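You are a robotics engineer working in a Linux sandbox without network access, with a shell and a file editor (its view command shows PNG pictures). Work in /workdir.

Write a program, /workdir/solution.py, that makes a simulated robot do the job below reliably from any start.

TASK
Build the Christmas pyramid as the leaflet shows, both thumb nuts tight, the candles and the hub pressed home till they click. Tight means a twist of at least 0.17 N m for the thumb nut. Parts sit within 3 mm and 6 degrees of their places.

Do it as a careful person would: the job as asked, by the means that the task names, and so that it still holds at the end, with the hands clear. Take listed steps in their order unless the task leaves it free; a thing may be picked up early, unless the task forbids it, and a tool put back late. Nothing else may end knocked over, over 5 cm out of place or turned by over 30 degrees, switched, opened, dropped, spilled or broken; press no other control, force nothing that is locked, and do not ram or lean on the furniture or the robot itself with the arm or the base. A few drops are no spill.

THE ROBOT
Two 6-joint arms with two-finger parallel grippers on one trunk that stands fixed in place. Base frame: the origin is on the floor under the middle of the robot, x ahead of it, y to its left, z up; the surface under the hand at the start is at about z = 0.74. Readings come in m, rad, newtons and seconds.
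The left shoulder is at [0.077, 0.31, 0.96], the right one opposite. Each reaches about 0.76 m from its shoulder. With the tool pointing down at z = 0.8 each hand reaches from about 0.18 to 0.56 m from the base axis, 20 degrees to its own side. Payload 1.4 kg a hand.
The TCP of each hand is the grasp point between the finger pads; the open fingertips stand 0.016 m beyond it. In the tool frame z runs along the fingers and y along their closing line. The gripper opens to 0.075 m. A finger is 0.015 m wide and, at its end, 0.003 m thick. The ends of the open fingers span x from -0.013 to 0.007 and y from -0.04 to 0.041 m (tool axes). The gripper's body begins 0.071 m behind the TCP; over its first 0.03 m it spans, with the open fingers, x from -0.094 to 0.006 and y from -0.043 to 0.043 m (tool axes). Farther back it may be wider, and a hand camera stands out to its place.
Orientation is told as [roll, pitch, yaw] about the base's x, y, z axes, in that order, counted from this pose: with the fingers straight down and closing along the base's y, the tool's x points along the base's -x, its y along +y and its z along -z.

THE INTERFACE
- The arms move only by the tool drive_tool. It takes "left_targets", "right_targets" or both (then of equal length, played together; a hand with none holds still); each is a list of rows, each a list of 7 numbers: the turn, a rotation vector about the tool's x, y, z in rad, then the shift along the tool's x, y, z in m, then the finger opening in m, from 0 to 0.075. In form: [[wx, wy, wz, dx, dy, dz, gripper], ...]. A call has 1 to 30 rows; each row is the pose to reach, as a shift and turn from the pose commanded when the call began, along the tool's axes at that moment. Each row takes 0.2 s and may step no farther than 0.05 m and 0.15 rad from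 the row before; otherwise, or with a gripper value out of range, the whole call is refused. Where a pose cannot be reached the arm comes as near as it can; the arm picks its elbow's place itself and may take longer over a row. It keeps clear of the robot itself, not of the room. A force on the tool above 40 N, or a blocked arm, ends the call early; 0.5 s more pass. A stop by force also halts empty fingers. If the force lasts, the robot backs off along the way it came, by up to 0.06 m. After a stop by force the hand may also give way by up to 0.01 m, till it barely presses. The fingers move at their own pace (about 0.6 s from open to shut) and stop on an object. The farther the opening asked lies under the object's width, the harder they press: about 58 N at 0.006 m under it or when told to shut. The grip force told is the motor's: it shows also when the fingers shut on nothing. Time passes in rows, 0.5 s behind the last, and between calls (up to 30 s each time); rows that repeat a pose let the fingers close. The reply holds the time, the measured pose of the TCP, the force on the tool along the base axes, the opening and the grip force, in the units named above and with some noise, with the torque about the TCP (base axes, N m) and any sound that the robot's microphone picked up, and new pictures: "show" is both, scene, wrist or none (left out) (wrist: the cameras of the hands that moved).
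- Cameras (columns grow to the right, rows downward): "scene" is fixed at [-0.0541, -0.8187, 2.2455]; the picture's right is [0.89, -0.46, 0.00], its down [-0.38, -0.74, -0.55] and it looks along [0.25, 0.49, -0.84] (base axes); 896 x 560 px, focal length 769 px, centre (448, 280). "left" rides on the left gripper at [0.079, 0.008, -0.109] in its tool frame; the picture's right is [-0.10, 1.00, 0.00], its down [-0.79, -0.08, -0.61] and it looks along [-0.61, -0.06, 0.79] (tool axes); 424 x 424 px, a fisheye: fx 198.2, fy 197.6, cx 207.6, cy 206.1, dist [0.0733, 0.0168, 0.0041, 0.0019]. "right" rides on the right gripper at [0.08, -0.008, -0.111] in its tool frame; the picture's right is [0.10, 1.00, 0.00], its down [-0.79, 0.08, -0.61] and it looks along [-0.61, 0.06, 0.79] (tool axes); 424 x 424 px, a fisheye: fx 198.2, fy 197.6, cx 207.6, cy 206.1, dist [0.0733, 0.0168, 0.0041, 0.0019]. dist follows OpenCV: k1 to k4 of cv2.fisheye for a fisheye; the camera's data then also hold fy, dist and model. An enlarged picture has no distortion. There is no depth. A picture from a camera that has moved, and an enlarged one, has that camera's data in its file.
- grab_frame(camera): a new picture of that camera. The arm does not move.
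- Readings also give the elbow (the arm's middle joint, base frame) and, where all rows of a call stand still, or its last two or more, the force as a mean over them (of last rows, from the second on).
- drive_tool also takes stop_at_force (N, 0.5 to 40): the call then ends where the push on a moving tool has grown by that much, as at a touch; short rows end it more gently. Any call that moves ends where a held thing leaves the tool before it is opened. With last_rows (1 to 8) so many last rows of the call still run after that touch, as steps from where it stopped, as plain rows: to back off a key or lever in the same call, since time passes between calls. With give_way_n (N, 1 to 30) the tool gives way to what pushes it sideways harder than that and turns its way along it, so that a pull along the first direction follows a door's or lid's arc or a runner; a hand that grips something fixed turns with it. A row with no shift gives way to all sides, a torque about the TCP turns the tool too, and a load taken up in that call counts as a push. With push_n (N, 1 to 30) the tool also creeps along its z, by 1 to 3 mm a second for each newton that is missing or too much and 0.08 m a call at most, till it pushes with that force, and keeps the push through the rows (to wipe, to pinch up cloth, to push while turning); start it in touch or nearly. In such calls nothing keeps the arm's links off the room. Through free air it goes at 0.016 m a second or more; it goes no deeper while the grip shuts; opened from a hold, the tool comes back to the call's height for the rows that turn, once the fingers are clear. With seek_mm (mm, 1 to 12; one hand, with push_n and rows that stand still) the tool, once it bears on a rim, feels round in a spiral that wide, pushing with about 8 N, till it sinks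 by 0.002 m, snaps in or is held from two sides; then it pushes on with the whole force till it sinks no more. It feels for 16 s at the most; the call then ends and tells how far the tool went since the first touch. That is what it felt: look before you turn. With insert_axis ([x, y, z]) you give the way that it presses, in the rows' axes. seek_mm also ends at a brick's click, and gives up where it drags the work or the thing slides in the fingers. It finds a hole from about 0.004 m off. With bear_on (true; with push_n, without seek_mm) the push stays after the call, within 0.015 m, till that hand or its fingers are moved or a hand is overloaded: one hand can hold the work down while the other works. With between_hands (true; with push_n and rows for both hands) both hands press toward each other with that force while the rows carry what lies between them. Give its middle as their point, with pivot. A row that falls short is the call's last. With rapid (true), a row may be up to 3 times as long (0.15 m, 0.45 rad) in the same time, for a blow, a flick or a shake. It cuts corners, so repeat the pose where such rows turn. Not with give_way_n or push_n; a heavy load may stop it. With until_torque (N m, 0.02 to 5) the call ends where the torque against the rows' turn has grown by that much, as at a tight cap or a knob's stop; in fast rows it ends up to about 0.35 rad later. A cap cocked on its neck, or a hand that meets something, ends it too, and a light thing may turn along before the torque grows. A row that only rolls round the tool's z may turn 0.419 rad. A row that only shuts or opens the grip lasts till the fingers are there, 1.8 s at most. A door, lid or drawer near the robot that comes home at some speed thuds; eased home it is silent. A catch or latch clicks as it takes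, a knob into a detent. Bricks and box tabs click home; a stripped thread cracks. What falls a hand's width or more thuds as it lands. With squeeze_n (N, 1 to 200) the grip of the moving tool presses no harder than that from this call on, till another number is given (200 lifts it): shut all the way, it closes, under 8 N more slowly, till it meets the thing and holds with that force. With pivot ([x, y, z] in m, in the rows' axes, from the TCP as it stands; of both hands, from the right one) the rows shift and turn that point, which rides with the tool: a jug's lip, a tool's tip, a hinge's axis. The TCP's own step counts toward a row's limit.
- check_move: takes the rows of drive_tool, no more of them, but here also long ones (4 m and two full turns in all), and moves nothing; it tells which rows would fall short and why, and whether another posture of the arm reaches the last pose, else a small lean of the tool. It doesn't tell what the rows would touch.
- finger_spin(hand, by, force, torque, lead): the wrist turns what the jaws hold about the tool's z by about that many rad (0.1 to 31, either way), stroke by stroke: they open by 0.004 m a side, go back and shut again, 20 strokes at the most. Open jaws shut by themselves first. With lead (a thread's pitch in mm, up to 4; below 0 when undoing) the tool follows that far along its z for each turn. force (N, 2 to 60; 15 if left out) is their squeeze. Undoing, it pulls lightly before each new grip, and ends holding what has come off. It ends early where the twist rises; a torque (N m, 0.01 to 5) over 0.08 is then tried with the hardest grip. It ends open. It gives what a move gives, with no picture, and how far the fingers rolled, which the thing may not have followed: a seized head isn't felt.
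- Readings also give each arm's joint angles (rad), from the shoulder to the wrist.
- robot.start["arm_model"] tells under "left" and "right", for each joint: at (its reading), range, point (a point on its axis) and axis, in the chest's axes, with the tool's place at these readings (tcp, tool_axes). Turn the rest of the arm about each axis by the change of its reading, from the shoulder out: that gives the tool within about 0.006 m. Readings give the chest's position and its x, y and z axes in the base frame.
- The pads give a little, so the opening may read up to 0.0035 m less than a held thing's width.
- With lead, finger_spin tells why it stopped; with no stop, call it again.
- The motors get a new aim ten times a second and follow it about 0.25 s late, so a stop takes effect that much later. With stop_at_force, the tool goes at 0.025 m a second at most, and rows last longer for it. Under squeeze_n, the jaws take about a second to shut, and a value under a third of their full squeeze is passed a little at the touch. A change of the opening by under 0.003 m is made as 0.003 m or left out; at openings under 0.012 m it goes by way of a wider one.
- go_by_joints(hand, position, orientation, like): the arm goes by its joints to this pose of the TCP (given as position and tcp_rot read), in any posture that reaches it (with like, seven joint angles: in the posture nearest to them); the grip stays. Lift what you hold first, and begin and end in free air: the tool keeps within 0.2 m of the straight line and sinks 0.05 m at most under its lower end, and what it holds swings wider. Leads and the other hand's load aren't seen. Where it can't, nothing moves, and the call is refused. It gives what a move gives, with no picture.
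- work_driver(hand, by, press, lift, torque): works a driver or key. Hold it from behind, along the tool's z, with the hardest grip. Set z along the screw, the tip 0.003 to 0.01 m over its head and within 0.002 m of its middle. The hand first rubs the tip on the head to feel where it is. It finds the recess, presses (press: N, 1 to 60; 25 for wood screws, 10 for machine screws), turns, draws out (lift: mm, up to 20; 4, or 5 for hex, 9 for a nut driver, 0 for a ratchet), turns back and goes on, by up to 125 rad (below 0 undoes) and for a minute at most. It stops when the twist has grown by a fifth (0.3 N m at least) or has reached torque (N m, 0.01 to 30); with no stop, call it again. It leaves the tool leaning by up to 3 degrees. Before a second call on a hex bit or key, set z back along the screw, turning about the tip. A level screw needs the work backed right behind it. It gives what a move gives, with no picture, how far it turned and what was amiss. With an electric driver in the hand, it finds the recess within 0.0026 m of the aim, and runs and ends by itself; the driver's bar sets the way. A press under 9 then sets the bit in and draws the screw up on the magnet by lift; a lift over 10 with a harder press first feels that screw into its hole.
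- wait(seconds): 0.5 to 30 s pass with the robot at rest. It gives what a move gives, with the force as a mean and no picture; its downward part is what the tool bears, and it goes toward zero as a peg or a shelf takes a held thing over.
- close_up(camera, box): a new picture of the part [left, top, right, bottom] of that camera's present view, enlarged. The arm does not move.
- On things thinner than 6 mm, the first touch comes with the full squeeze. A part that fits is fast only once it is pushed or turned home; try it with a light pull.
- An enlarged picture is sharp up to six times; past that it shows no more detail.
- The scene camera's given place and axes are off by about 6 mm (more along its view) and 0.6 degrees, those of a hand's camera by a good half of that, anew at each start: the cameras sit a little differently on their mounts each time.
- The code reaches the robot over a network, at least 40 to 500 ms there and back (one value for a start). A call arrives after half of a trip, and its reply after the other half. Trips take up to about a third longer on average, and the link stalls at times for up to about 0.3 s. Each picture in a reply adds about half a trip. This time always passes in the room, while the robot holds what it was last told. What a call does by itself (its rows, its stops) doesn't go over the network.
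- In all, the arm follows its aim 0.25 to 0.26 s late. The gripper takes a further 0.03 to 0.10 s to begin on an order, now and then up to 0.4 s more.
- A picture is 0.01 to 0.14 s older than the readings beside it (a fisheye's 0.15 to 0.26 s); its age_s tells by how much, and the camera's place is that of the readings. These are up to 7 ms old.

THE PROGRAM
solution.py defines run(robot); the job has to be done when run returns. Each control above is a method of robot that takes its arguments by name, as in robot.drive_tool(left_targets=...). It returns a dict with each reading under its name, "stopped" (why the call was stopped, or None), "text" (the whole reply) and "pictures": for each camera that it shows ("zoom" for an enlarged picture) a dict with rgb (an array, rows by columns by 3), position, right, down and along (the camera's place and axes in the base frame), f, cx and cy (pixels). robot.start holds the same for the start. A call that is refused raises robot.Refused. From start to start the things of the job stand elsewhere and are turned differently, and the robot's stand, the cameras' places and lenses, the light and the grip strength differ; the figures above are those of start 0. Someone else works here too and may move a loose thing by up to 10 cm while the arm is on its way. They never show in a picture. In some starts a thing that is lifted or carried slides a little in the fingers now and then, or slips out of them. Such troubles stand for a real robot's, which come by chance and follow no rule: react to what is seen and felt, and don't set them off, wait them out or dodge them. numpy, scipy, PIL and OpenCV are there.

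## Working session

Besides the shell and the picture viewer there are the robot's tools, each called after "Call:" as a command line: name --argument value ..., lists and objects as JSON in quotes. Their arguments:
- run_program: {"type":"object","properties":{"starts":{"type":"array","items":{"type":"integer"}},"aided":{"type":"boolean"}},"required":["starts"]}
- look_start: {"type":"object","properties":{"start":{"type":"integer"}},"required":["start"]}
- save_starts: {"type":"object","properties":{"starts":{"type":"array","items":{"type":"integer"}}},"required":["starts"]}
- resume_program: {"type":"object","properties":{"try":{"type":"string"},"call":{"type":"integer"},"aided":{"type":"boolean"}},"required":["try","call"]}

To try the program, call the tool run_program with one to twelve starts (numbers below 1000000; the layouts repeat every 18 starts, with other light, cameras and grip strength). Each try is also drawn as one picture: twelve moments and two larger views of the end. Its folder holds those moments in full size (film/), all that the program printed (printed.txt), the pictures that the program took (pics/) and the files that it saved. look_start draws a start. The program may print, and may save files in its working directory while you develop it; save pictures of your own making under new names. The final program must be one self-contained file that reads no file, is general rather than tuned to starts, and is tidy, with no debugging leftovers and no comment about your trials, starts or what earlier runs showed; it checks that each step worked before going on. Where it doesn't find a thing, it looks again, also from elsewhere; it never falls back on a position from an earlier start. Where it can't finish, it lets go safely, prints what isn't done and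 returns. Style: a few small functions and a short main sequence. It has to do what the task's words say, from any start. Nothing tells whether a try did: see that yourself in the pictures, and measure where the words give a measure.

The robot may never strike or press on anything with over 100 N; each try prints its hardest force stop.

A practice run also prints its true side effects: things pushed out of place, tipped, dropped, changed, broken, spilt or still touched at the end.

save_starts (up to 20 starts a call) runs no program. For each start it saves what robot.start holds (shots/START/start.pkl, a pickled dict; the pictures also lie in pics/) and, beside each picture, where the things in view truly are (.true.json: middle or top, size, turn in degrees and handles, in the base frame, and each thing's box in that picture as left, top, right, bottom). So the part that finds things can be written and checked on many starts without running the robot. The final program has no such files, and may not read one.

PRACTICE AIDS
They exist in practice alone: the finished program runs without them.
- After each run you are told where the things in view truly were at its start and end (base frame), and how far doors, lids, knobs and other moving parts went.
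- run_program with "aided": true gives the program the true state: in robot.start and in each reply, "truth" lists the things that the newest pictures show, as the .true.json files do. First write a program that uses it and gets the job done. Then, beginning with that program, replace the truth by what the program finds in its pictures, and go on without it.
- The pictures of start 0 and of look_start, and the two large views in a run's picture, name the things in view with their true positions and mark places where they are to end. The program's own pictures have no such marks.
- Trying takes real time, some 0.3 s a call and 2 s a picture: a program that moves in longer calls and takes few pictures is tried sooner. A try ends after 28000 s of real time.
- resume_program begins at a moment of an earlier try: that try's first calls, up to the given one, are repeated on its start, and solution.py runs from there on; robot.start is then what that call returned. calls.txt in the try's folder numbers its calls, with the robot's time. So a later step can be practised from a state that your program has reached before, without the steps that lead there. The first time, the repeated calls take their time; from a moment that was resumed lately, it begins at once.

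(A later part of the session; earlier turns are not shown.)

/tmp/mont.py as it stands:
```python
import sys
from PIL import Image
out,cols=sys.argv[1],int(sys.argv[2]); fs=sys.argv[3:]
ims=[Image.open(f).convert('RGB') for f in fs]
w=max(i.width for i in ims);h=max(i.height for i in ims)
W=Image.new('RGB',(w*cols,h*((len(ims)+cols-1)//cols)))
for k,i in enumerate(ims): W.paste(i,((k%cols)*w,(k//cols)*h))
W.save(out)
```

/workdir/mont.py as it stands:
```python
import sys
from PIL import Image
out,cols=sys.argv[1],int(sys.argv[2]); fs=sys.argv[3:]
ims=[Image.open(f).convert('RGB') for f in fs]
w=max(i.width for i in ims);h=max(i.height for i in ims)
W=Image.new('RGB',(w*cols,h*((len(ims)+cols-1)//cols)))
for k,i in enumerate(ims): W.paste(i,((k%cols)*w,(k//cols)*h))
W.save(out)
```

Call:
run_program --starts '[15]' --aided true

```text
start 15: the program ran to its end; ended at 17 s after 16 calls; force stops 0; side effects: none; picture: runs/005_start15/film.png
truly, at the start (base frame, m): pyramid base middle [0.501, 0.069, 0.802], turned -21.0 degrees; turntable middle [0.535, 0.355, 0.813], turned -90.0 degrees; column middle [0.497, 0.25, 0.789], turned -90.0 degrees; column middle [0.563, 0.25, 0.789], turned -90.0 degrees; cross bar middle [0.334, 0.354, 0.761], turned -84.0 degrees; vane middle [0.337, -0.074, 0.762], turned -123.0 degrees; vane middle [0.349, -0.222, 0.762], turned -90.0 degrees; vane middle [0.417, -0.12, 0.762], turned -90.0 degrees; vane middle [0.417, -0.222, 0.762], turned -90.0 degrees; vane middle [0.485, -0.12, 0.762], turned -90.0 degrees; vane middle [0.485, -0.222, 0.762], turned -90.0 degrees; thumb nut middle [0.589, -0.29, 0.753], turned -32.0 degrees; battery candle middle [0.425, 0.35, 0.776], turned -90.0 degrees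; thumb nut middle [0.637, -0.148, 0.752], turned 14.0 degrees; battery candle middle [0.425, 0.27, 0.776], turned -90.0 degrees; vane hub middle [0.555, -0.228, 0.781], turned -90.0 degrees
truly, at the end (base frame, m): pyramid base middle [0.501, 0.069, 0.802], turned -21.0 degrees; turntable middle [0.535, 0.355, 0.813], turned -90.0 degrees; column middle [0.497, 0.25, 0.789], turned -90.0 degrees; column middle [0.563, 0.25, 0.789], turned -90.0 degrees; cross bar middle [0.334, 0.354, 0.761], turned -84.0 degrees; vane middle [0.337, -0.074, 0.762], turned -123.0 degrees; vane middle [0.349, -0.222, 0.762], turned -90.0 degrees; vane middle [0.417, -0.12, 0.762], turned -90.0 degrees; vane middle [0.417, -0.222, 0.762], turned -90.0 degrees; vane middle [0.485, -0.12, 0.762], turned -90.0 degrees; vane middle [0.485, -0.222, 0.762], turned -90.0 degrees; thumb nut middle [0.589, -0.29, 0.753], turned -32.0 degrees; battery candle middle [0.425, 0.35, 0.776], turned -90.0 degrees; thumb nut middle [0.637, -0.148, 0.752], turned 14.0 degrees; battery candle middle [0.425, 0.27, 0.776], turned -90.0 degrees; vane hub middle [0.555, -0.228, 0.781], turned -90.0 degrees
eft_force: [-6.5, -0.7, -2.3]
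left_wrist_torque: [-0.03, -0.05, 0.08]
left_gripper_width: 0.075
left_gripper_force: 0.2
left_joint angles: [0.003, 0.347, 0.0, 1.487, 1.295, 1.566, 0.003]
left_elbow: [0.1699, 0.2999, 1.2079]
right_position: [0.2738, -0.4517, 1.0068]
right_tcp_rot: [0.0, -0.003, -0.005]
right_force: [0.6, -0.9, -0.4]
right_wrist_torque: [-0.01, 0.02, 0.02]
right_gripper_width: 0.075
right_gripper_force: 0.0
right_joint angles: [-0.534, 0.105, 0.0, 1.609, 1.426, 1.569, -0.529]
right_elbow: [0.101, -0.3239, 1.223]
left joints allow a turn about the tool's z of: [2.094, -2.094]
chest position: [0.0001, -0.0001, 0.96]
chest axes: [[1.0, 0.0, 0.0], [0.0, 1.0, 0.0], [0.0, 0.0, 1.0]]
right [0.42, -0.2, 0.9] [0, 0, 0] err mm [-7.1 -0.5  2.2] deg [ 0.29  0.52 -0.12] [-10.0, -1.8, -1.8] [0.243, 0.569, 0.0, 1.403, 1.178, 1.562, 0.244] None 4.79
t: 4.3
left_position: [0.3812, 0.298, 0.9614]
left_tcp_rot: [-0.005, -0.012, 0.002]
left_force: [-4.6, -0.6, -0.4]
left_wrist_torque: [-0.05, -0.06, 0.04]
left_gripper_width: 0.075
left_gripper_force: 0.2
left_joint angles: [0.003, 0.347, 0.0, 1.487, 1.295, 1.566, 0.003]
left_elbow: [0.1699, 0.2999, 1.2079]
right_position: [0.4129, -0.2005, 0.9022]
right_tcp_rot: [0.005, 0.009, -0.002]
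right_force: [-10.0, -1.8, -1.8]
right_wrist_torque: [0.04, 0.07, 0.04]
right_gripper_width: 0.075
right_gripper_force: 0.2
right_joint angles: [0.243, 0.569, 0.0, 1.403, 1.178, 1.562, 0.244]
right_elbow: [0.217, -0.2609, 1.1829]
right joints allow a turn about the tool's z of: [1.745, -2.443]
chest position: [0.0001, -0.0001, 0.96]
chest axes: [[1.0, 0.0, 0.0], [0.0, 1.0, 0.0], [0.0, 0.0, 1.0]]
right [0.44, -0.15, 0.82] [0, 0, 0] err mm [-5.5 -2.2  3.3] deg [ 0.4   0.52 -0.12] [-8.4, -3.7, 0.3] [0.335, 0.787, 0.0, 1.36, 1.0, 1.562, 0.337] None 2.71
1.311556100845337
1.1014964580535889
1.0632150173187256
right [0.53, -0.22, 0.84] [0, -10, 0] err mm [-1.8  2.7  3.7] deg [ 0.68 -0.2  -0.05] [-6.5, -1.3, -0.1] [0.166, 0.895, 0.0, 1.061, 1.005, 1.588, 0.166] None 2.38
right [0.35, -0.3, 0.95] [0, 0, 0] err mm [ 3.3 -1.6 -1.7] deg [-0.69 -0.51 -0.29] [6.0, 0.9, 2.0] [0.0, 0.248, 0.0, 1.672, 1.215, 1.583, 0.005] None 1.8
left [0.46, 0.1, 0.93] [0, 0, -20] err mm [ 6.2 11.1  0.3] deg [-2.15 -3.38  1.58] [-11.6, 5.4, -4.3] [0.421, 0.906, 0.0, 0.705, 1.463, 1.562, 0.099] None 4.59
left [0.46, 0.3, 0.93] [0, -10, 0] err mm [-14.3  18.8  -4. ] deg [0.15 1.01 2.03] [3.0, -0.3, -1.0] [-0.047, 0.475, 0.0, 1.433, 1.077, 1.571, -0.012] None 3.75
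```

```bash
cd /workdir; ls runs/*15/pics | tail -50 | tr '\n' ' '
```

```text
007_zoom.json 007_zoom.png 008_zoom.json 008_zoom.png 009_zoom.json 009_zoom.png 010_zoom.json 010_zoom.png  runs/005_start15/pics: 000_left.json 000_left.png 000_right.json 000_right.png 000_scene.json 000_scene.png 002_right.json 002_right.png 002_scene.json 002_scene.png 003_right.json 003_right.png 004_zoom.json 004_zoom.png 005_zoom.json 005_zoom.png 006_zoom.json 006_zoom.png 007_right.json 007_right.png 008_zoom.json 008_zoom.png 009_zoom.json 009_zoom.png 012_left.json 012_left.png 012_scene.json 012_scene.png 013_zoom.json 013_zoom.png 014_zoom.json 014_zoom.png 015_left.json 015_left.png 015_scene.json 015_scene.png 016_zoom.json 016_zoom.png 017_zoom.json 017_zoom.png 
```

```bash
cd /workdir; P=runs/005_start15/pics; head -5 runs/005_start15/printed.txt; python3 mont.py /tmp/a.png 4 $P/002_right.png $P/003_right.png $P/004_zoom.png $P/005_zoom.png $P/006_zoom.png $P/007_right.png $P/008_zoom.png $P/009_zoom.png $P/012_left.png $P/013_zoom.png $P/014_zoom.png $P/015_left.png $P/016_zoom.png $P/017_zoom.png; cat $P/004_zoom.json $P/009_zoom.json
```

```text
/workdir/runs/005_start15 ['.link', 'solution.py', 'printed.txt', 'pics'] 2
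left [0.38, 0.3, 0.96] [0, 0, 0] err mm [ 1.1 -2.1  1.2] deg [-0.29 -0.69  0.11] [-6.5, -0.7, -2.3] [0.003, 0.347, 0.0, 1.487, 1.295, 1.566, 0.003] None 1.22
t: 1.4
left_position: [0.3811, 0.2979, 0.9612]
left_tcp_rot: [-0.005, -0.012, 0.002]
{"position": [0.3553, -0.1607, 0.9352], "right": [-0.0961, 0.9953, 0.0072], "down": [0.7935, 0.0722, 0.6042], "along": [0.6009, 0.0639, -0.7968], "f": 491.5, "cx": 204.1, "cy": 438.9, "age_s": 0.178}{"position": [0.4299, -0.2264, 0.9389], "right": [-0.095, 0.9954, -0.0064], "down": [0.6674, 0.0684, 0.7416], "along": [0.7386, 0.0662, -0.6708], "f": 1173.1, "cx": 227.7, "cy": 280.3, "age_s": 0.173}
```

View /tmp/a.png

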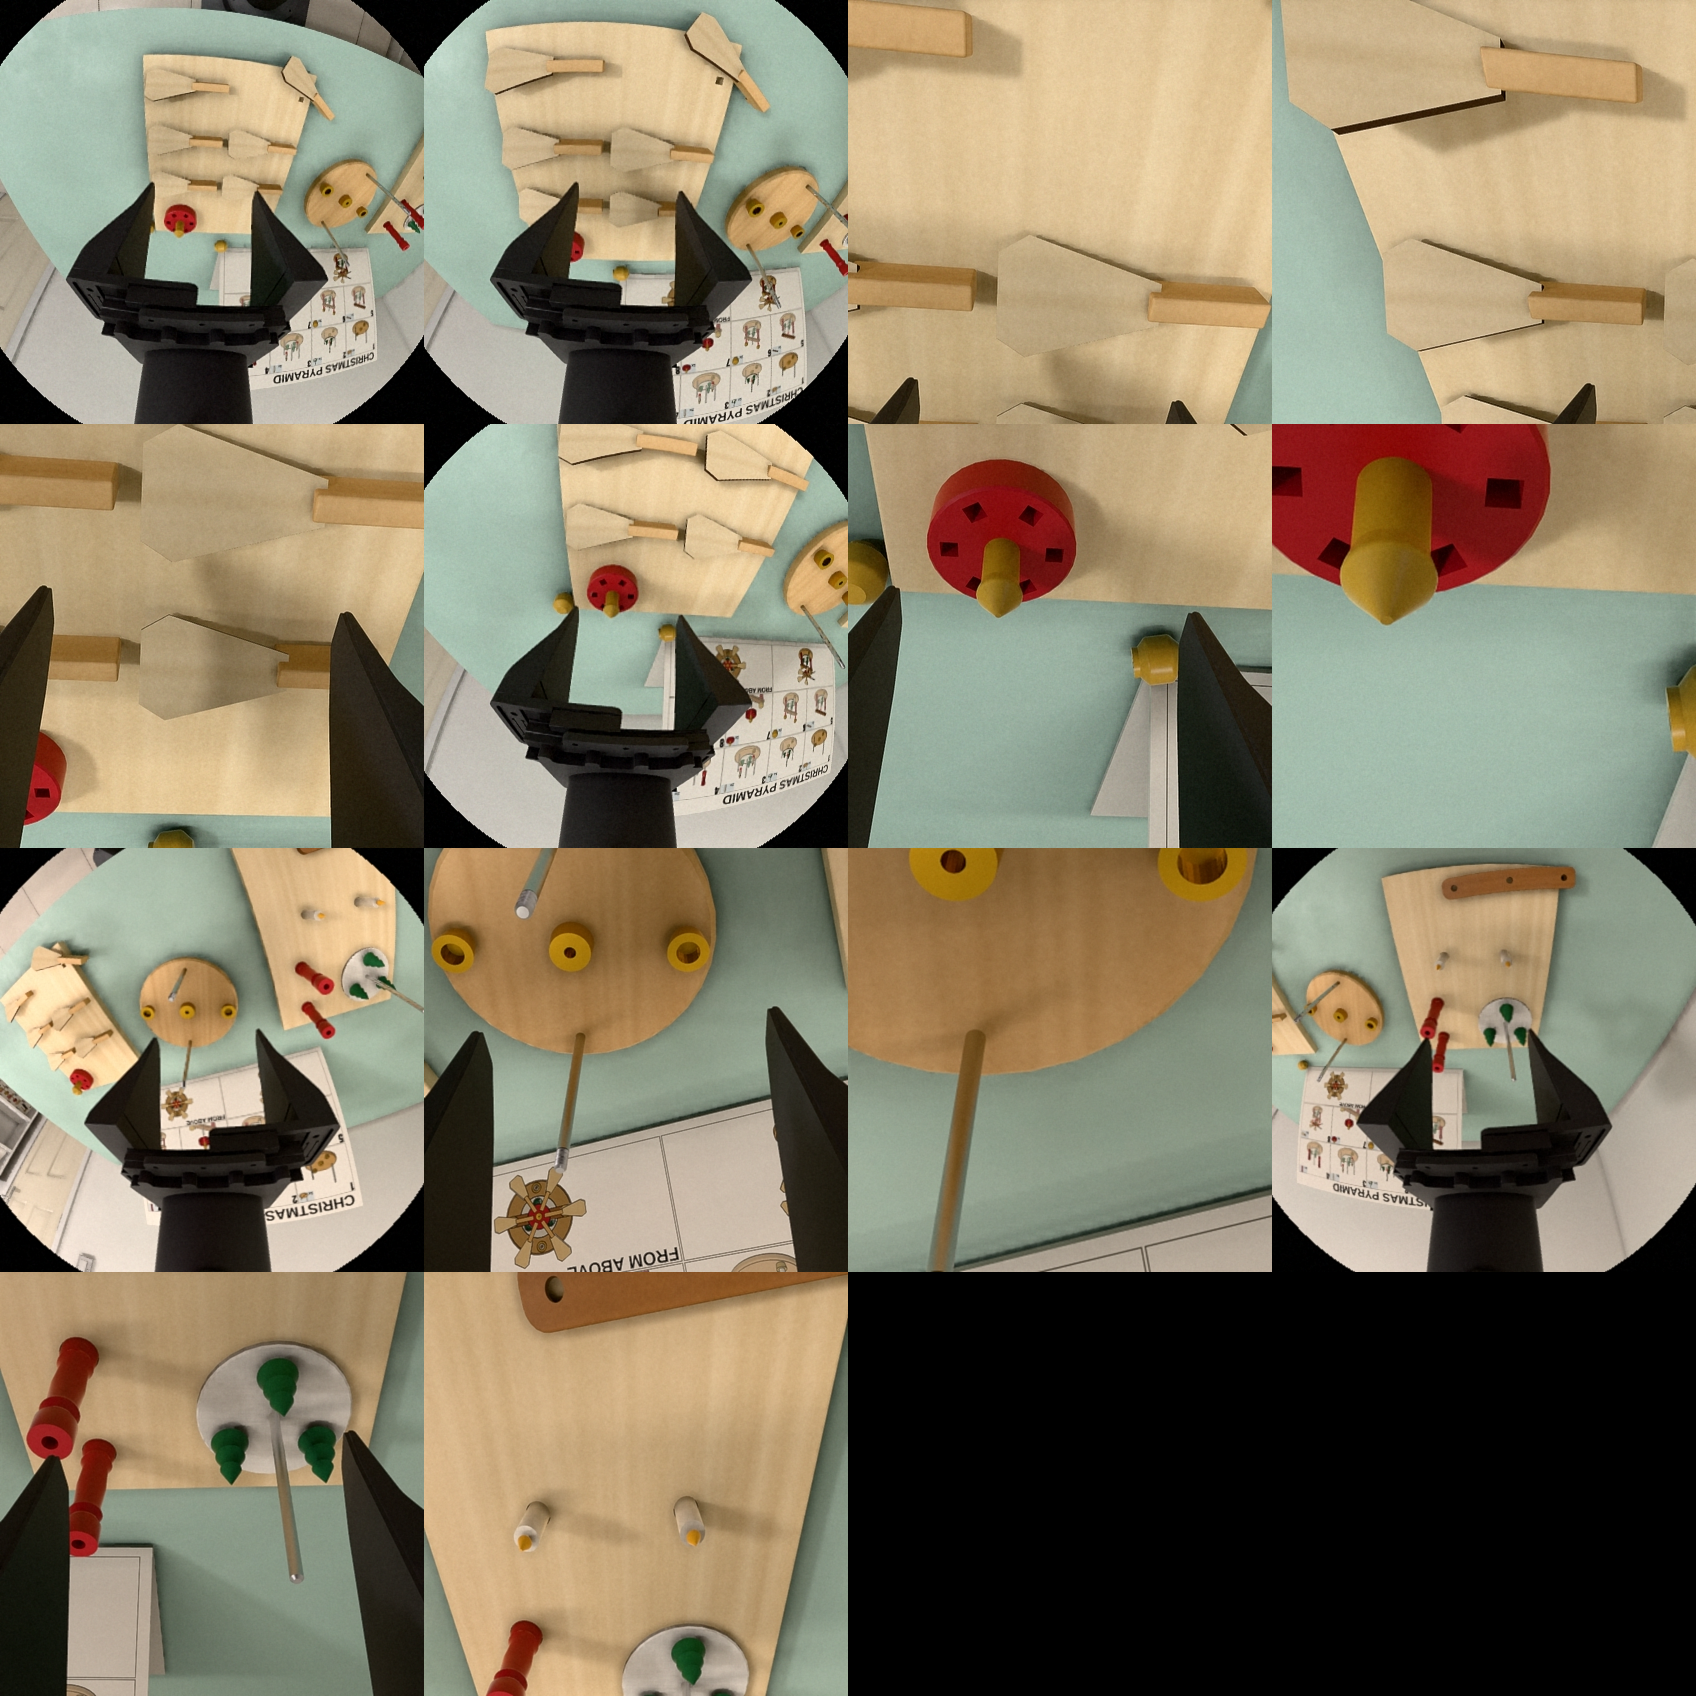

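```bash
cd /workdir; cat > solution.py <<'E'
import numpy as np, json
from PIL import Image
def run(robot):
    c=robot.start['pictures']['scene']; T=robot.start['truth']
    print(type(T), T if not isinstance(T,list) else T[:2])
    things=T if isinstance(T,list) else T['things']
    seen=set()
    for k,t in enumerate(things):
        key=(t['name'],t['tilt'])
        if key in seen: continue
        seen.add(key)
        d=np.array(t['centre'])-c['position']; z=d@c['along']
        u=c['cx']+c['f']*(d@c['right'])/z; v=c['cy']+c['f']*(d@c['down'])/z
        hh=max(46.7,0.62*max(t['size'])*c['f']/z); hw=hh*1.6
        try: r=robot.close_up(camera='scene',box=[int(u-hw),int(v-hh),int(u+hw),int(v+hh)])
        except robot.Refused as e: print(e); continue
        p=r['pictures']['zoom']; n=t['name'].replace(' ','_')+'_%d'%t['tilt']
        Image.fromarray(p['rgb']).save(n+'.png')
        json.dump({'cam':{a:(b.tolist() if hasattr(b,'tolist') else b) for a,b in p.items() if a!='rgb'},'t':t},open(n+'.json','w'))
E
```

```text
(no output)
```

Call:
run_program --starts '[9,14,13,7]' --aided true

```text
start 9: the program ran to its end; ended at 4 s after 9 calls; force stops 0; side effects: none; picture: runs/006_start9/film.png
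truly, at the start (base frame, m): pyramid base middle [0.478, 0.098, 0.802], turned 94.0 degrees; turntable middle [0.535, 0.355, 0.813], turned -90.0 degrees; column middle [0.497, 0.25, 0.789], turned -90.0 degrees; column middle [0.563, 0.25, 0.789], turned -90.0 degrees; cross bar middle [0.367, 0.43, 0.758], turned 73.0 degrees; vane middle [0.349, -0.116, 0.762], turned -91.0 degrees; vane middle [0.329, -0.305, 0.751], turned 14.0 degrees; vane middle [0.417, -0.117, 0.762], turned -91.0 degrees; vane middle [0.415, -0.219, 0.762], turned -91.0 degrees; vane middle [0.485, -0.119, 0.762], turned -91.0 degrees; vane middle [0.483, -0.221, 0.762], turned -91.0 degrees; thumb nut middle [0.577, -0.116, 0.768], turned 141.0 degrees; battery candle middle [0.425, 0.35, 0.776], turned -90.0 degrees; thumb nut middle [0.558, -0.157, 0.768], turned -91.0 degrees; battery candle middle [0.425, 0.27, 0.776], turned -90.0 degrees; vane hub middle [0.553, -0.228, 0.781], turned -91.0 degrees
truly, at the end (base frame, m): pyramid base middle [0.478, 0.098, 0.802], turned 94.0 degrees; turntable middle [0.535, 0.355, 0.813], turned -90.0 degrees; column middle [0.497, 0.25, 0.789], turned -90.0 degrees; column middle [0.563, 0.25, 0.789], turned -90.0 degrees; cross bar middle [0.367, 0.43, 0.758], turned 73.0 degrees; vane middle [0.349, -0.116, 0.762], turned -91.0 degrees; vane middle [0.329, -0.305, 0.751], turned 14.0 degrees; vane middle [0.417, -0.117, 0.762], turned -91.0 degrees; vane middle [0.415, -0.219, 0.762], turned -91.0 degrees; vane middle [0.485, -0.119, 0.762], turned -91.0 degrees; vane middle [0.483, -0.221, 0.762], turned -91.0 degrees; thumb nut middle [0.577, -0.116, 0.768], turned 141.0 degrees; battery candle middle [0.425, 0.35, 0.776], turned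 -90.0 degrees; thumb nut middle [0.558, -0.157, 0.768], turned -91.0 degrees; battery candle middle [0.425, 0.27, 0.776], turned -90.0 degrees; vane hub middle [0.553, -0.228, 0.781], turned -91.0 degrees
<class 'list'> [{'name': 'pyramid base', 'centre': [0.478, 0.098, 0.802], 'size': [0.155, 0.155, 0.124], 'yaw': 94.0, 'tilt': 0, 'foot_top_z': [0.74, 0.864]}, {'name': 'turntable', 'centre': [0.535, 0.355, 0.813], 'size': [0.087, 0.087, 0.134], 'yaw': -90.0, 'tilt': 0, 'foot_top_z': [0.746, 0.88]}]

start 14: the program ran to its end; ended at 7 s after 9 calls; force stops 0; side effects: none; picture: runs/006_start14/film.png
truly, at the start (base frame, m): pyramid base middle [0.491, 0.032, 0.802], turned -10.0 degrees; turntable middle [0.61, 0.392, 0.807], turned -119.0 degrees; column middle [0.547, 0.2, 0.789], turned -90.0 degrees; column middle [0.613, 0.2, 0.789], turned -90.0 degrees; cross bar middle [0.392, 0.244, 0.761], turned -122.0 degrees; vane middle [0.398, -0.148, 0.762], turned -97.0 degrees; vane middle [0.386, -0.25, 0.762], turned -97.0 degrees; vane middle [0.465, -0.156, 0.762], turned -97.0 degrees; vane middle [0.453, -0.257, 0.762], turned -97.0 degrees; vane middle [0.533, -0.164, 0.762], turned -97.0 degrees; vane middle [0.521, -0.265, 0.762], turned -97.0 degrees; thumb nut middle [0.685, -0.155, 0.752], turned -7.0 degrees; battery candle middle [0.475, 0.3, 0.776], turned -90.0 degrees; thumb nut middle [0.596, -0.172, 0.768], turned -163.0 degrees; battery candle middle [0.475, 0.22, 0.776], turned -90.0 degrees; vane hub middle [0.642, -0.32, 0.775], turned 6.0 degrees
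truly, at the end (base frame, m): pyramid base middle [0.491, 0.032, 0.802], turned -10.0 degrees; turntable middle [0.61, 0.392, 0.807], turned -119.0 degrees; column middle [0.547, 0.2, 0.789], turned -90.0 degrees; column middle [0.613, 0.2, 0.789], turned -90.0 degrees; cross bar middle [0.392, 0.244, 0.761], turned -122.0 degrees; vane middle [0.398, -0.148, 0.762], turned -97.0 degrees; vane middle [0.386, -0.25, 0.762], turned -97.0 degrees; vane middle [0.465, -0.156, 0.762], turned -97.0 degrees; vane middle [0.453, -0.257, 0.762], turned -97.0 degrees; vane middle [0.533, -0.164, 0.762], turned -97.0 degrees; vane middle [0.521, -0.265, 0.762], turned -97.0 degrees; thumb nut middle [0.685, -0.155, 0.752], turned -7.0 degrees; battery candle middle [0.475, 0.3, 0.776], turned -90.0 degrees; thumb nut middle [0.596, -0.172, 0.768], turned -163.0 degrees; battery candle middle [0.475, 0.22, 0.776], turned -90.0 degrees; vane hub middle [0.642, -0.32, 0.775], turned 6.0 degrees
<class 'list'> [{'name': 'pyramid base', 'centre': [0.491, 0.032, 0.802], 'size': [0.155, 0.155, 0.124], 'yaw': -10.0, 'tilt': 0, 'foot_top_z': [0.74, 0.864]}, {'name': 'turntable', 'centre': [0.61, 0.392, 0.807], 'size': [0.087, 0.087, 0.134], 'yaw': -119.0, 'tilt': 17, 'foot_top_z': [0.726, 0.888]}]

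start 13: the program ran to its end; ended at 5 s after 11 calls; force stops 0; side effects: none; picture: runs/006_start13/film.png
truly, at the start (base frame, m): pyramid base middle [0.436, -0.073, 0.802], turned -82.0 degrees; turntable middle [0.463, 0.201, 0.813], turned -89.0 degrees; column middle [0.427, 0.095, 0.789], turned -89.0 degrees; column middle [0.493, 0.096, 0.789], turned -89.0 degrees; cross bar middle [0.315, 0.253, 0.761], turned -178.0 degrees; vane middle [0.232, -0.234, 0.751], turned -100.0 degrees; vane middle [0.269, -0.35, 0.754], turned -4.0 degrees; vane middle [0.367, -0.27, 0.762], turned -90.0 degrees; vane middle [0.367, -0.372, 0.762], turned -90.0 degrees; vane middle [0.435, -0.27, 0.762], turned -90.0 degrees; vane middle [0.435, -0.372, 0.762], turned -90.0 degrees; thumb nut middle [0.488, -0.153, 0.752], turned -1.0 degrees; battery candle middle [0.353, 0.194, 0.776], turned -89.0 degrees; thumb nut middle [0.508, -0.307, 0.768], turned -90.0 degrees; battery candle middle [0.354, 0.114, 0.776], turned -89.0 degrees; vane hub middle [0.519, -0.417, 0.781], turned 70.0 degrees
truly, at the end (base frame, m): pyramid base middle [0.436, -0.073, 0.802], turned -82.0 degrees; turntable middle [0.463, 0.201, 0.813], turned -89.0 degrees; column middle [0.427, 0.095, 0.789], turned -89.0 degrees; column middle [0.493, 0.096, 0.789], turned -89.0 degrees; cross bar middle [0.315, 0.253, 0.761], turned -178.0 degrees; vane middle [0.232, -0.234, 0.751], turned -100.0 degrees; vane middle [0.269, -0.35, 0.754], turned -4.0 degrees; vane middle [0.367, -0.27, 0.762], turned -90.0 degrees; vane middle [0.367, -0.372, 0.762], turned -90.0 degrees; vane middle [0.435, -0.27, 0.762], turned -90.0 degrees; vane middle [0.435, -0.372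, 0.762], turned -90.0 degrees; thumb nut middle [0.488, -0.153, 0.752], turned -1.0 degrees; battery candle middle [0.353, 0.194, 0.776], turned -89.0 degrees; thumb nut middle [0.508, -0.307, 0.768], turned -90.0 degrees; battery candle middle [0.354, 0.114, 0.776], turned -89.0 degrees; vane hub middle [0.519, -0.417, 0.781], turned 70.0 degrees
<class 'list'> [{'name': 'pyramid base', 'centre': [0.436, -0.073, 0.802], 'size': [0.155, 0.155, 0.124], 'yaw': -82.0, 'tilt': 0, 'foot_top_z': [0.74, 0.864]}, {'name': 'turntable', 'centre': [0.463, 0.201, 0.813], 'size': [0.087, 0.087, 0.134], 'yaw': -89.0, 'tilt': 0, 'foot_top_z': [0.746, 0.88]}]

start 7: the program ran to its end; ended at 4 s after 9 calls; force stops 0; side effects: none; picture: runs/006_start7/film.png
truly, at the start (base frame, m): pyramid base middle [0.49, 0.033, 0.802], turned 96.0 degrees; turntable middle [0.59, 0.304, 0.813], turned -88.0 degrees; column middle [0.555, 0.198, 0.789], turned -88.0 degrees; column middle [0.621, 0.2, 0.789], turned -88.0 degrees; cross bar middle [0.408, 0.253, 0.761], turned -88.0 degrees; vane middle [0.379, -0.15, 0.762], turned -83.0 degrees; vane middle [0.368, -0.28, 0.754], turned -17.0 degrees; vane middle [0.467, -0.17, 0.762], turned -90.0 degrees; vane middle [0.467, -0.272, 0.762], turned -90.0 degrees; vane middle [0.535, -0.17, 0.762], turned -90.0 degrees; vane middle [0.535, -0.272, 0.762], turned -90.0 degrees; thumb nut middle [0.602, -0.051, 0.752], turned 180.0 degrees; battery candle middle [0.48, 0.295, 0.776], turned -88.0 degrees; thumb nut middle [0.565, -0.381, 0.753], turned 118.0 degrees; battery candle middle [0.483, 0.215, 0.776], turned -88.0 degrees; vane hub middle [0.641, -0.197, 0.781], turned -28.0 degrees
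truly, at the end (base frame, m): pyramid base middle [0.49, 0.033, 0.802], turned 96.0 degrees; turntable middle [0.59, 0.304, 0.813], turned -88.0 degrees; column middle [0.555, 0.198, 0.789], turned -88.0 degrees; column middle [0.621, 0.2, 0.789], turned -88.0 degrees; cross bar middle [0.408, 0.253, 0.761], turned -88.0 degrees; vane middle [0.379, -0.15, 0.762], turned -83.0 degrees; vane middle [0.368, -0.28, 0.754], turned -17.0 degrees; vane middle [0.467, -0.17, 0.762], turned -90.0 degrees; vane middle [0.467, -0.272, 0.762], turned -90.0 degrees; vane middle [0.535, -0.17, 0.762], turned -90.0 degrees; vane middle [0.535, -0.272, 0.762], turned -90.0 degrees; thumb nut middle [0.602, -0.051, 0.752], turned 180.0 degrees; battery candle middle [0.48, 0.295, 0.776], turned -88.0 degrees; thumb nut middle [0.565, -0.381, 0.753], turned 118.0 degrees; battery candle middle [0.483, 0.215, 0.776], turned -88.0 degrees; vane hub middle [0.641, -0.197, 0.781], turned -28.0 degrees
<class 'list'> [{'name': 'pyramid base', 'centre': [0.49, 0.033, 0.802], 'size': [0.155, 0.155, 0.124], 'yaw': 96.0, 'tilt': 0, 'foot_top_z': [0.74, 0.864]}, {'name': 'turntable', 'centre': [0.59, 0.304, 0.813], 'size': [0.087, 0.087, 0.134], 'yaw': -88.0, 'tilt': 0, 'foot_top_z': [0.746, 0.88]}]
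```

```bash
cd /workdir; ls runs/00[6-9]*/*.png | tr '\n' ' '; ls -l --time-style=full-iso runs/00[6-9]*/solution.py runs/00[6-9]*/film.png
```

```text
runs/006_start13/battery_candle_0.png runs/006_start13/column_0.png runs/006_start13/cross_bar_0.png runs/006_start13/film.png runs/006_start13/pyramid_base_0.png runs/006_start13/thumb_nut_0.png runs/006_start13/thumb_nut_90.png runs/006_start13/turntable_0.png runs/006_start13/vane_0.png runs/006_start13/vane_164.png runs/006_start13/vane_33.png runs/006_start13/vane_hub_0.png runs/006_start14/battery_candle_0.png runs/006_start14/column_0.png runs/006_start14/cross_bar_0.png runs/006_start14/film.png runs/006_start14/pyramid_base_0.png runs/006_start14/thumb_nut_0.png runs/006_start14/thumb_nut_180.png runs/006_start14/turntable_17.png runs/006_start14/vane_0.png runs/006_start14/vane_hub_31.png runs/006_start7/battery_candle_0.png runs/006_start7/column_0.png runs/006_start7/cross_bar_0.png runs/006_start7/film.png runs/006_start7/pyramid_base_0.png runs/006_start7/thumb_nut_90.png runs/006_start7/turntable_0.png runs/006_start7/vane_0.png runs/006_start7/vane_31.png runs/006_start7/vane_hub_0.png runs/006_start9/battery_candle_0.png runs/006_start9/column_0.png runs/006_start9/cross_bar_11.png runs/006_start9/film.png runs/006_start9/pyramid_base_0.png runs/006_start9/thumb_nut_0.png runs/006_start9/turntable_0.png runs/006_start9/vane_0.png runs/006_start9/vane_136.png runs/006_start9/vane_hub_0.png -rw-r--r-- 1 agent agent 803967 1970-01-01 00:00:00.000000000 +0000 runs/006_start13/film.png
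-rw-r--r-- 1 agent agent    980 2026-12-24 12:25:28.570890271 +0000 runs/006_start13/solution.py
-rw-r--r-- 1 agent agent 982694 1970-01-01 00:00:00.000000000 +0000 runs/006_start14/film.png
-rw-r--r-- 1 agent agent    980 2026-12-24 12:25:28.099579394 +0000 runs/006_start14/solution.py
-rw-r--r-- 1 agent agent 872312 1970-01-01 00:00:00.000000000 +0000 runs/006_start7/film.png
-rw-r--r-- 1 agent agent    980 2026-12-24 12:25:31.025413317 +0000 runs/006_start7/solution.py
-rw-r--r-- 1 agent agent 823085 1970-01-01 00:00:00.000000000 +0000 runs/006_start9/film.png
-rw-r--r-- 1 agent agent    980 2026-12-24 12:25:29.049922554 +0000 runs/006_start9/solution.py
```

```bash
cd /workdir; P=runs/006_start9; python3 mont.py /tmp/a.png 2 $P/pyramid_base_0.png $P/turntable_0.png $P/vane_136.png $P/vane_0.png $P/vane_hub_0.png $P/column_0.png
python3 - <<'E'
from PIL import Image
fs=['14/thumb_nut_180','14/thumb_nut_0','13/thumb_nut_90','7/thumb_nut_90','14/vane_hub_31','13/vane_164','13/vane_33','7/vane_31','14/battery_candle_0','14/turntable_17','7/vane_0','7/cross_bar_0']
W=Image.new('RGB',(448*4,448*3))
for k,f in enumerate(fs):
    im=Image.open(f'runs/006_start{f}.png')
    im=im.crop((224,56,672,504)) if 'bar' not in f and 'turnt' not in f else im.crop((168,0,728,560)).resize((448,448))
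    W.paste(im,((k%4)*448,(k//4)*448))
W.save('/tmp/b.png')
E
```

```text
(no output)
```

View /tmp/a.png

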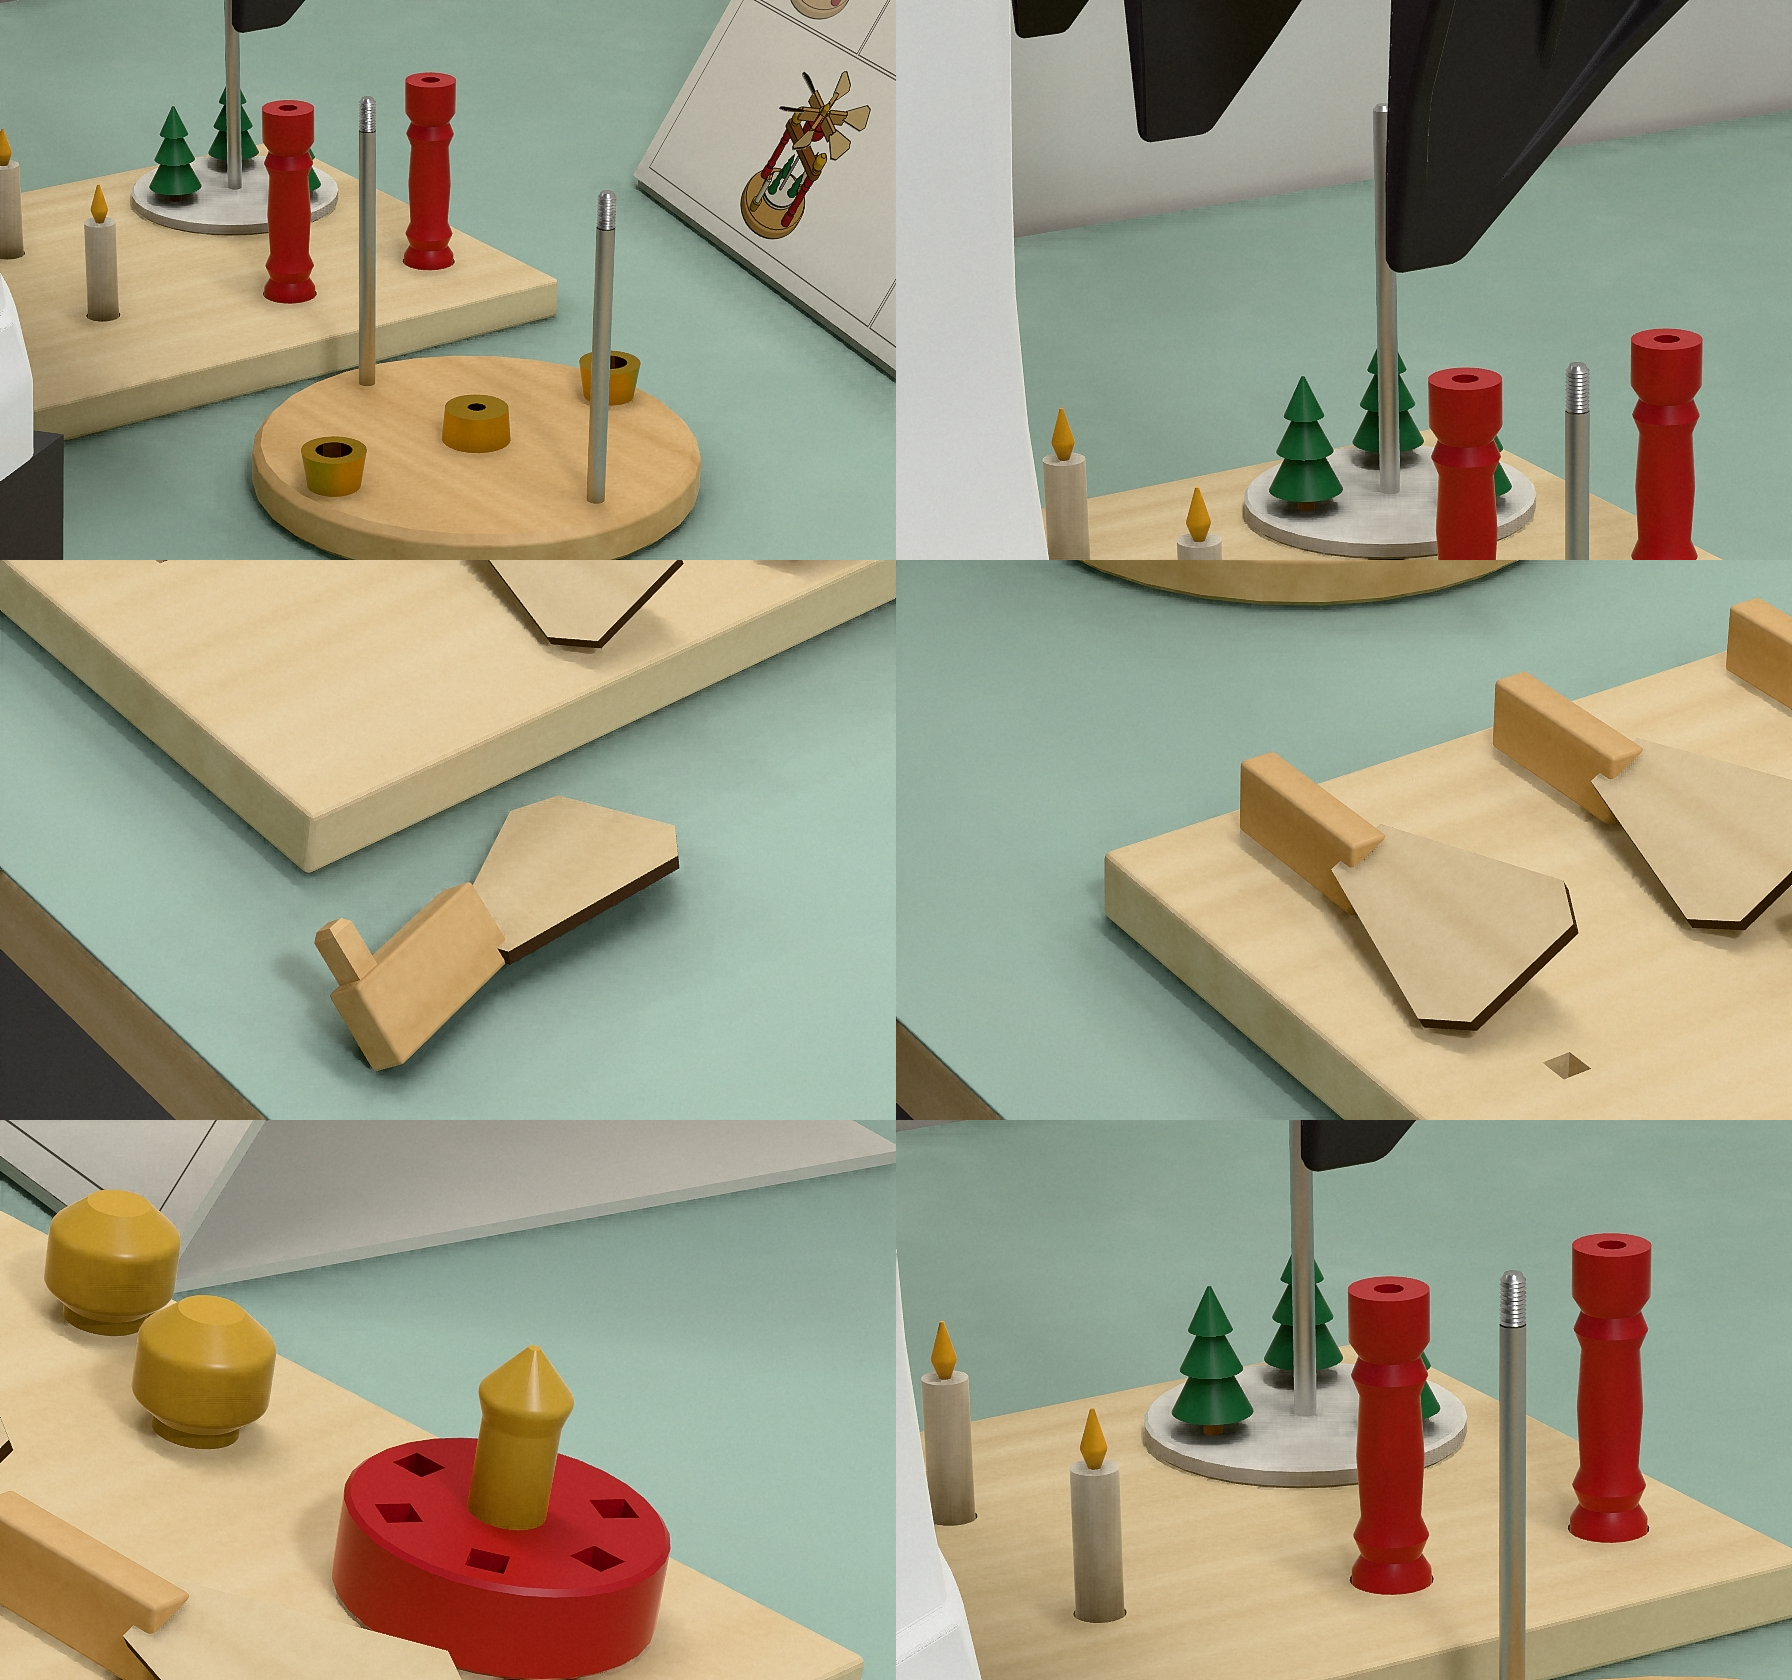

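View /tmp/b.png

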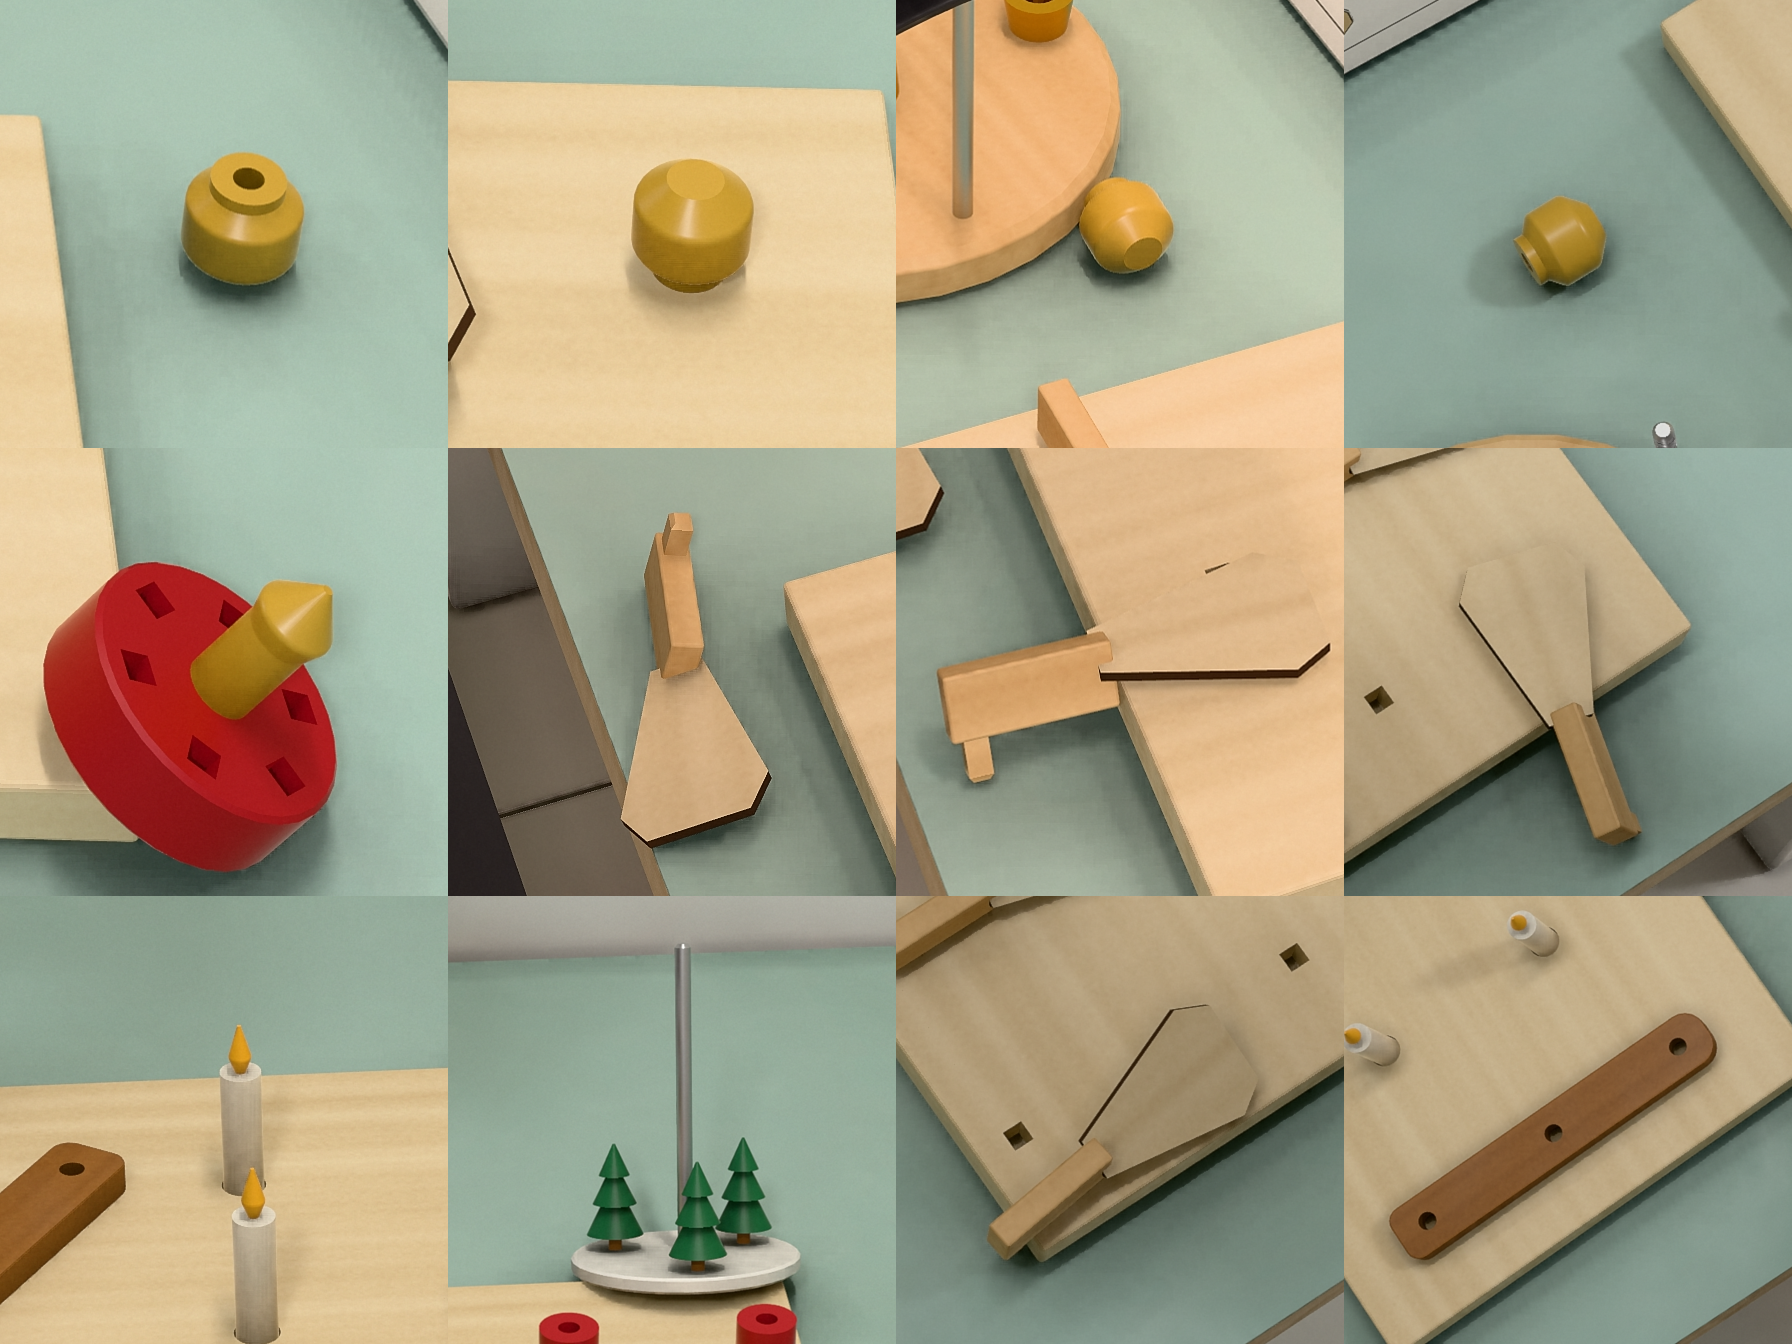

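```bash
cd /workdir; mkdir -p dev
python3 - <<'E'
import pickle,numpy as np
from scipy.spatial.transform import Rotation as Rot
np.set_printoptions(precision=4,suppress=True)
for h in ['left','right']:
  out=[]
  for s in range(18):
    m=pickle.load(open(f'shots/{s}/start.pkl','rb'))['arm_model'][h]
    q=np.array(m['at']);P=np.array(m['point']);A=np.array(m['axis']);tcp=np.array(m['tcp']);R=np.array(m['tool_axes']).T
    ref=np.array([0,0,0,np.pi/2,np.pi/2,np.pi/2,0])
    for j in range(7):
        if j==2: continue
        Q=Rot.from_rotvec(A[j]/np.linalg.norm(A[j])*(ref[j]-q[j])).as_matrix()
        for k in range(j+1,7): P[k]=P[j]+Q@(P[k]-P[j]);A[k]=Q@A[k]
        tcp=P[j]+Q@(tcp-P[j]);R=Q@R
    out.append(np.vstack([P,A,tcp,R.T]))
  out=np.array(out);print(h);print(np.hstack([out.mean(0),out.std(0)]))
E
```

```text
left
[[ 0.06    0.3    -0.0409  0.      0.      0.    ]
 [ 0.08    0.3    -0.      0.      0.      0.    ]
 [ 0.08    0.3    -0.      0.      0.      0.    ]
 [ 0.08    0.3     0.264   0.      0.      0.    ]
 [ 0.325   0.3     0.324   0.      0.      0.    ]
 [ 0.3645  0.3     0.25    0.      0.      0.    ]
 [ 0.325   0.3     0.2147  0.      0.      0.    ]
 [ 0.      0.     -1.      0.      0.      0.    ]
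 [ 0.      1.      0.      0.0001  0.      0.    ]
 [ 0.      0.      0.      0.      0.      0.    ]
 [ 0.      1.     -0.      0.0001  0.      0.    ]
 [ 0.      1.     -0.      0.0001  0.      0.    ]
 [ 1.     -0.     -0.      0.      0.0001  0.0001]
 [-0.      0.      1.      0.0001  0.0001  0.    ]
 [ 0.281   0.3     0.0837  0.      0.      0.    ]
 [-1.      0.      0.      0.      0.0001  0.0001]
 [ 0.      1.     -0.      0.0001  0.      0.0001]
 [ 0.     -0.     -1.      0.0001  0.0001  0.    ]]
right
[[ 0.06   -0.3    -0.0409  0.      0.      0.    ]
 [ 0.08   -0.3    -0.      0.      0.      0.    ]
 [ 0.08   -0.3    -0.      0.      0.      0.    ]
 [ 0.08   -0.3     0.264   0.      0.      0.    ]
 [ 0.325  -0.3     0.324   0.      0.      0.    ]
 [ 0.3645 -0.3     0.25    0.      0.      0.    ]
 [ 0.325  -0.3     0.2147  0.      0.      0.    ]
 [ 0.      0.      1.      0.      0.      0.    ]
 [ 0.      1.      0.      0.0001  0.      0.    ]
 [ 0.      0.      0.      0.      0.      0.    ]
 [ 0.      1.     -0.      0.0001  0.      0.    ]
 [ 0.      1.     -0.      0.0001  0.      0.    ]
 [-1.      0.     -0.      0.      0.0001  0.0001]
 [-0.      0.     -1.      0.0001  0.      0.    ]
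 [ 0.281  -0.3     0.0837  0.      0.      0.    ]
 [-1.      0.      0.      0.      0.0001  0.0001]
 [ 0.      1.      0.      0.0001  0.      0.    ]
 [-0.      0.     -1.      0.0001  0.      0.    ]]
```

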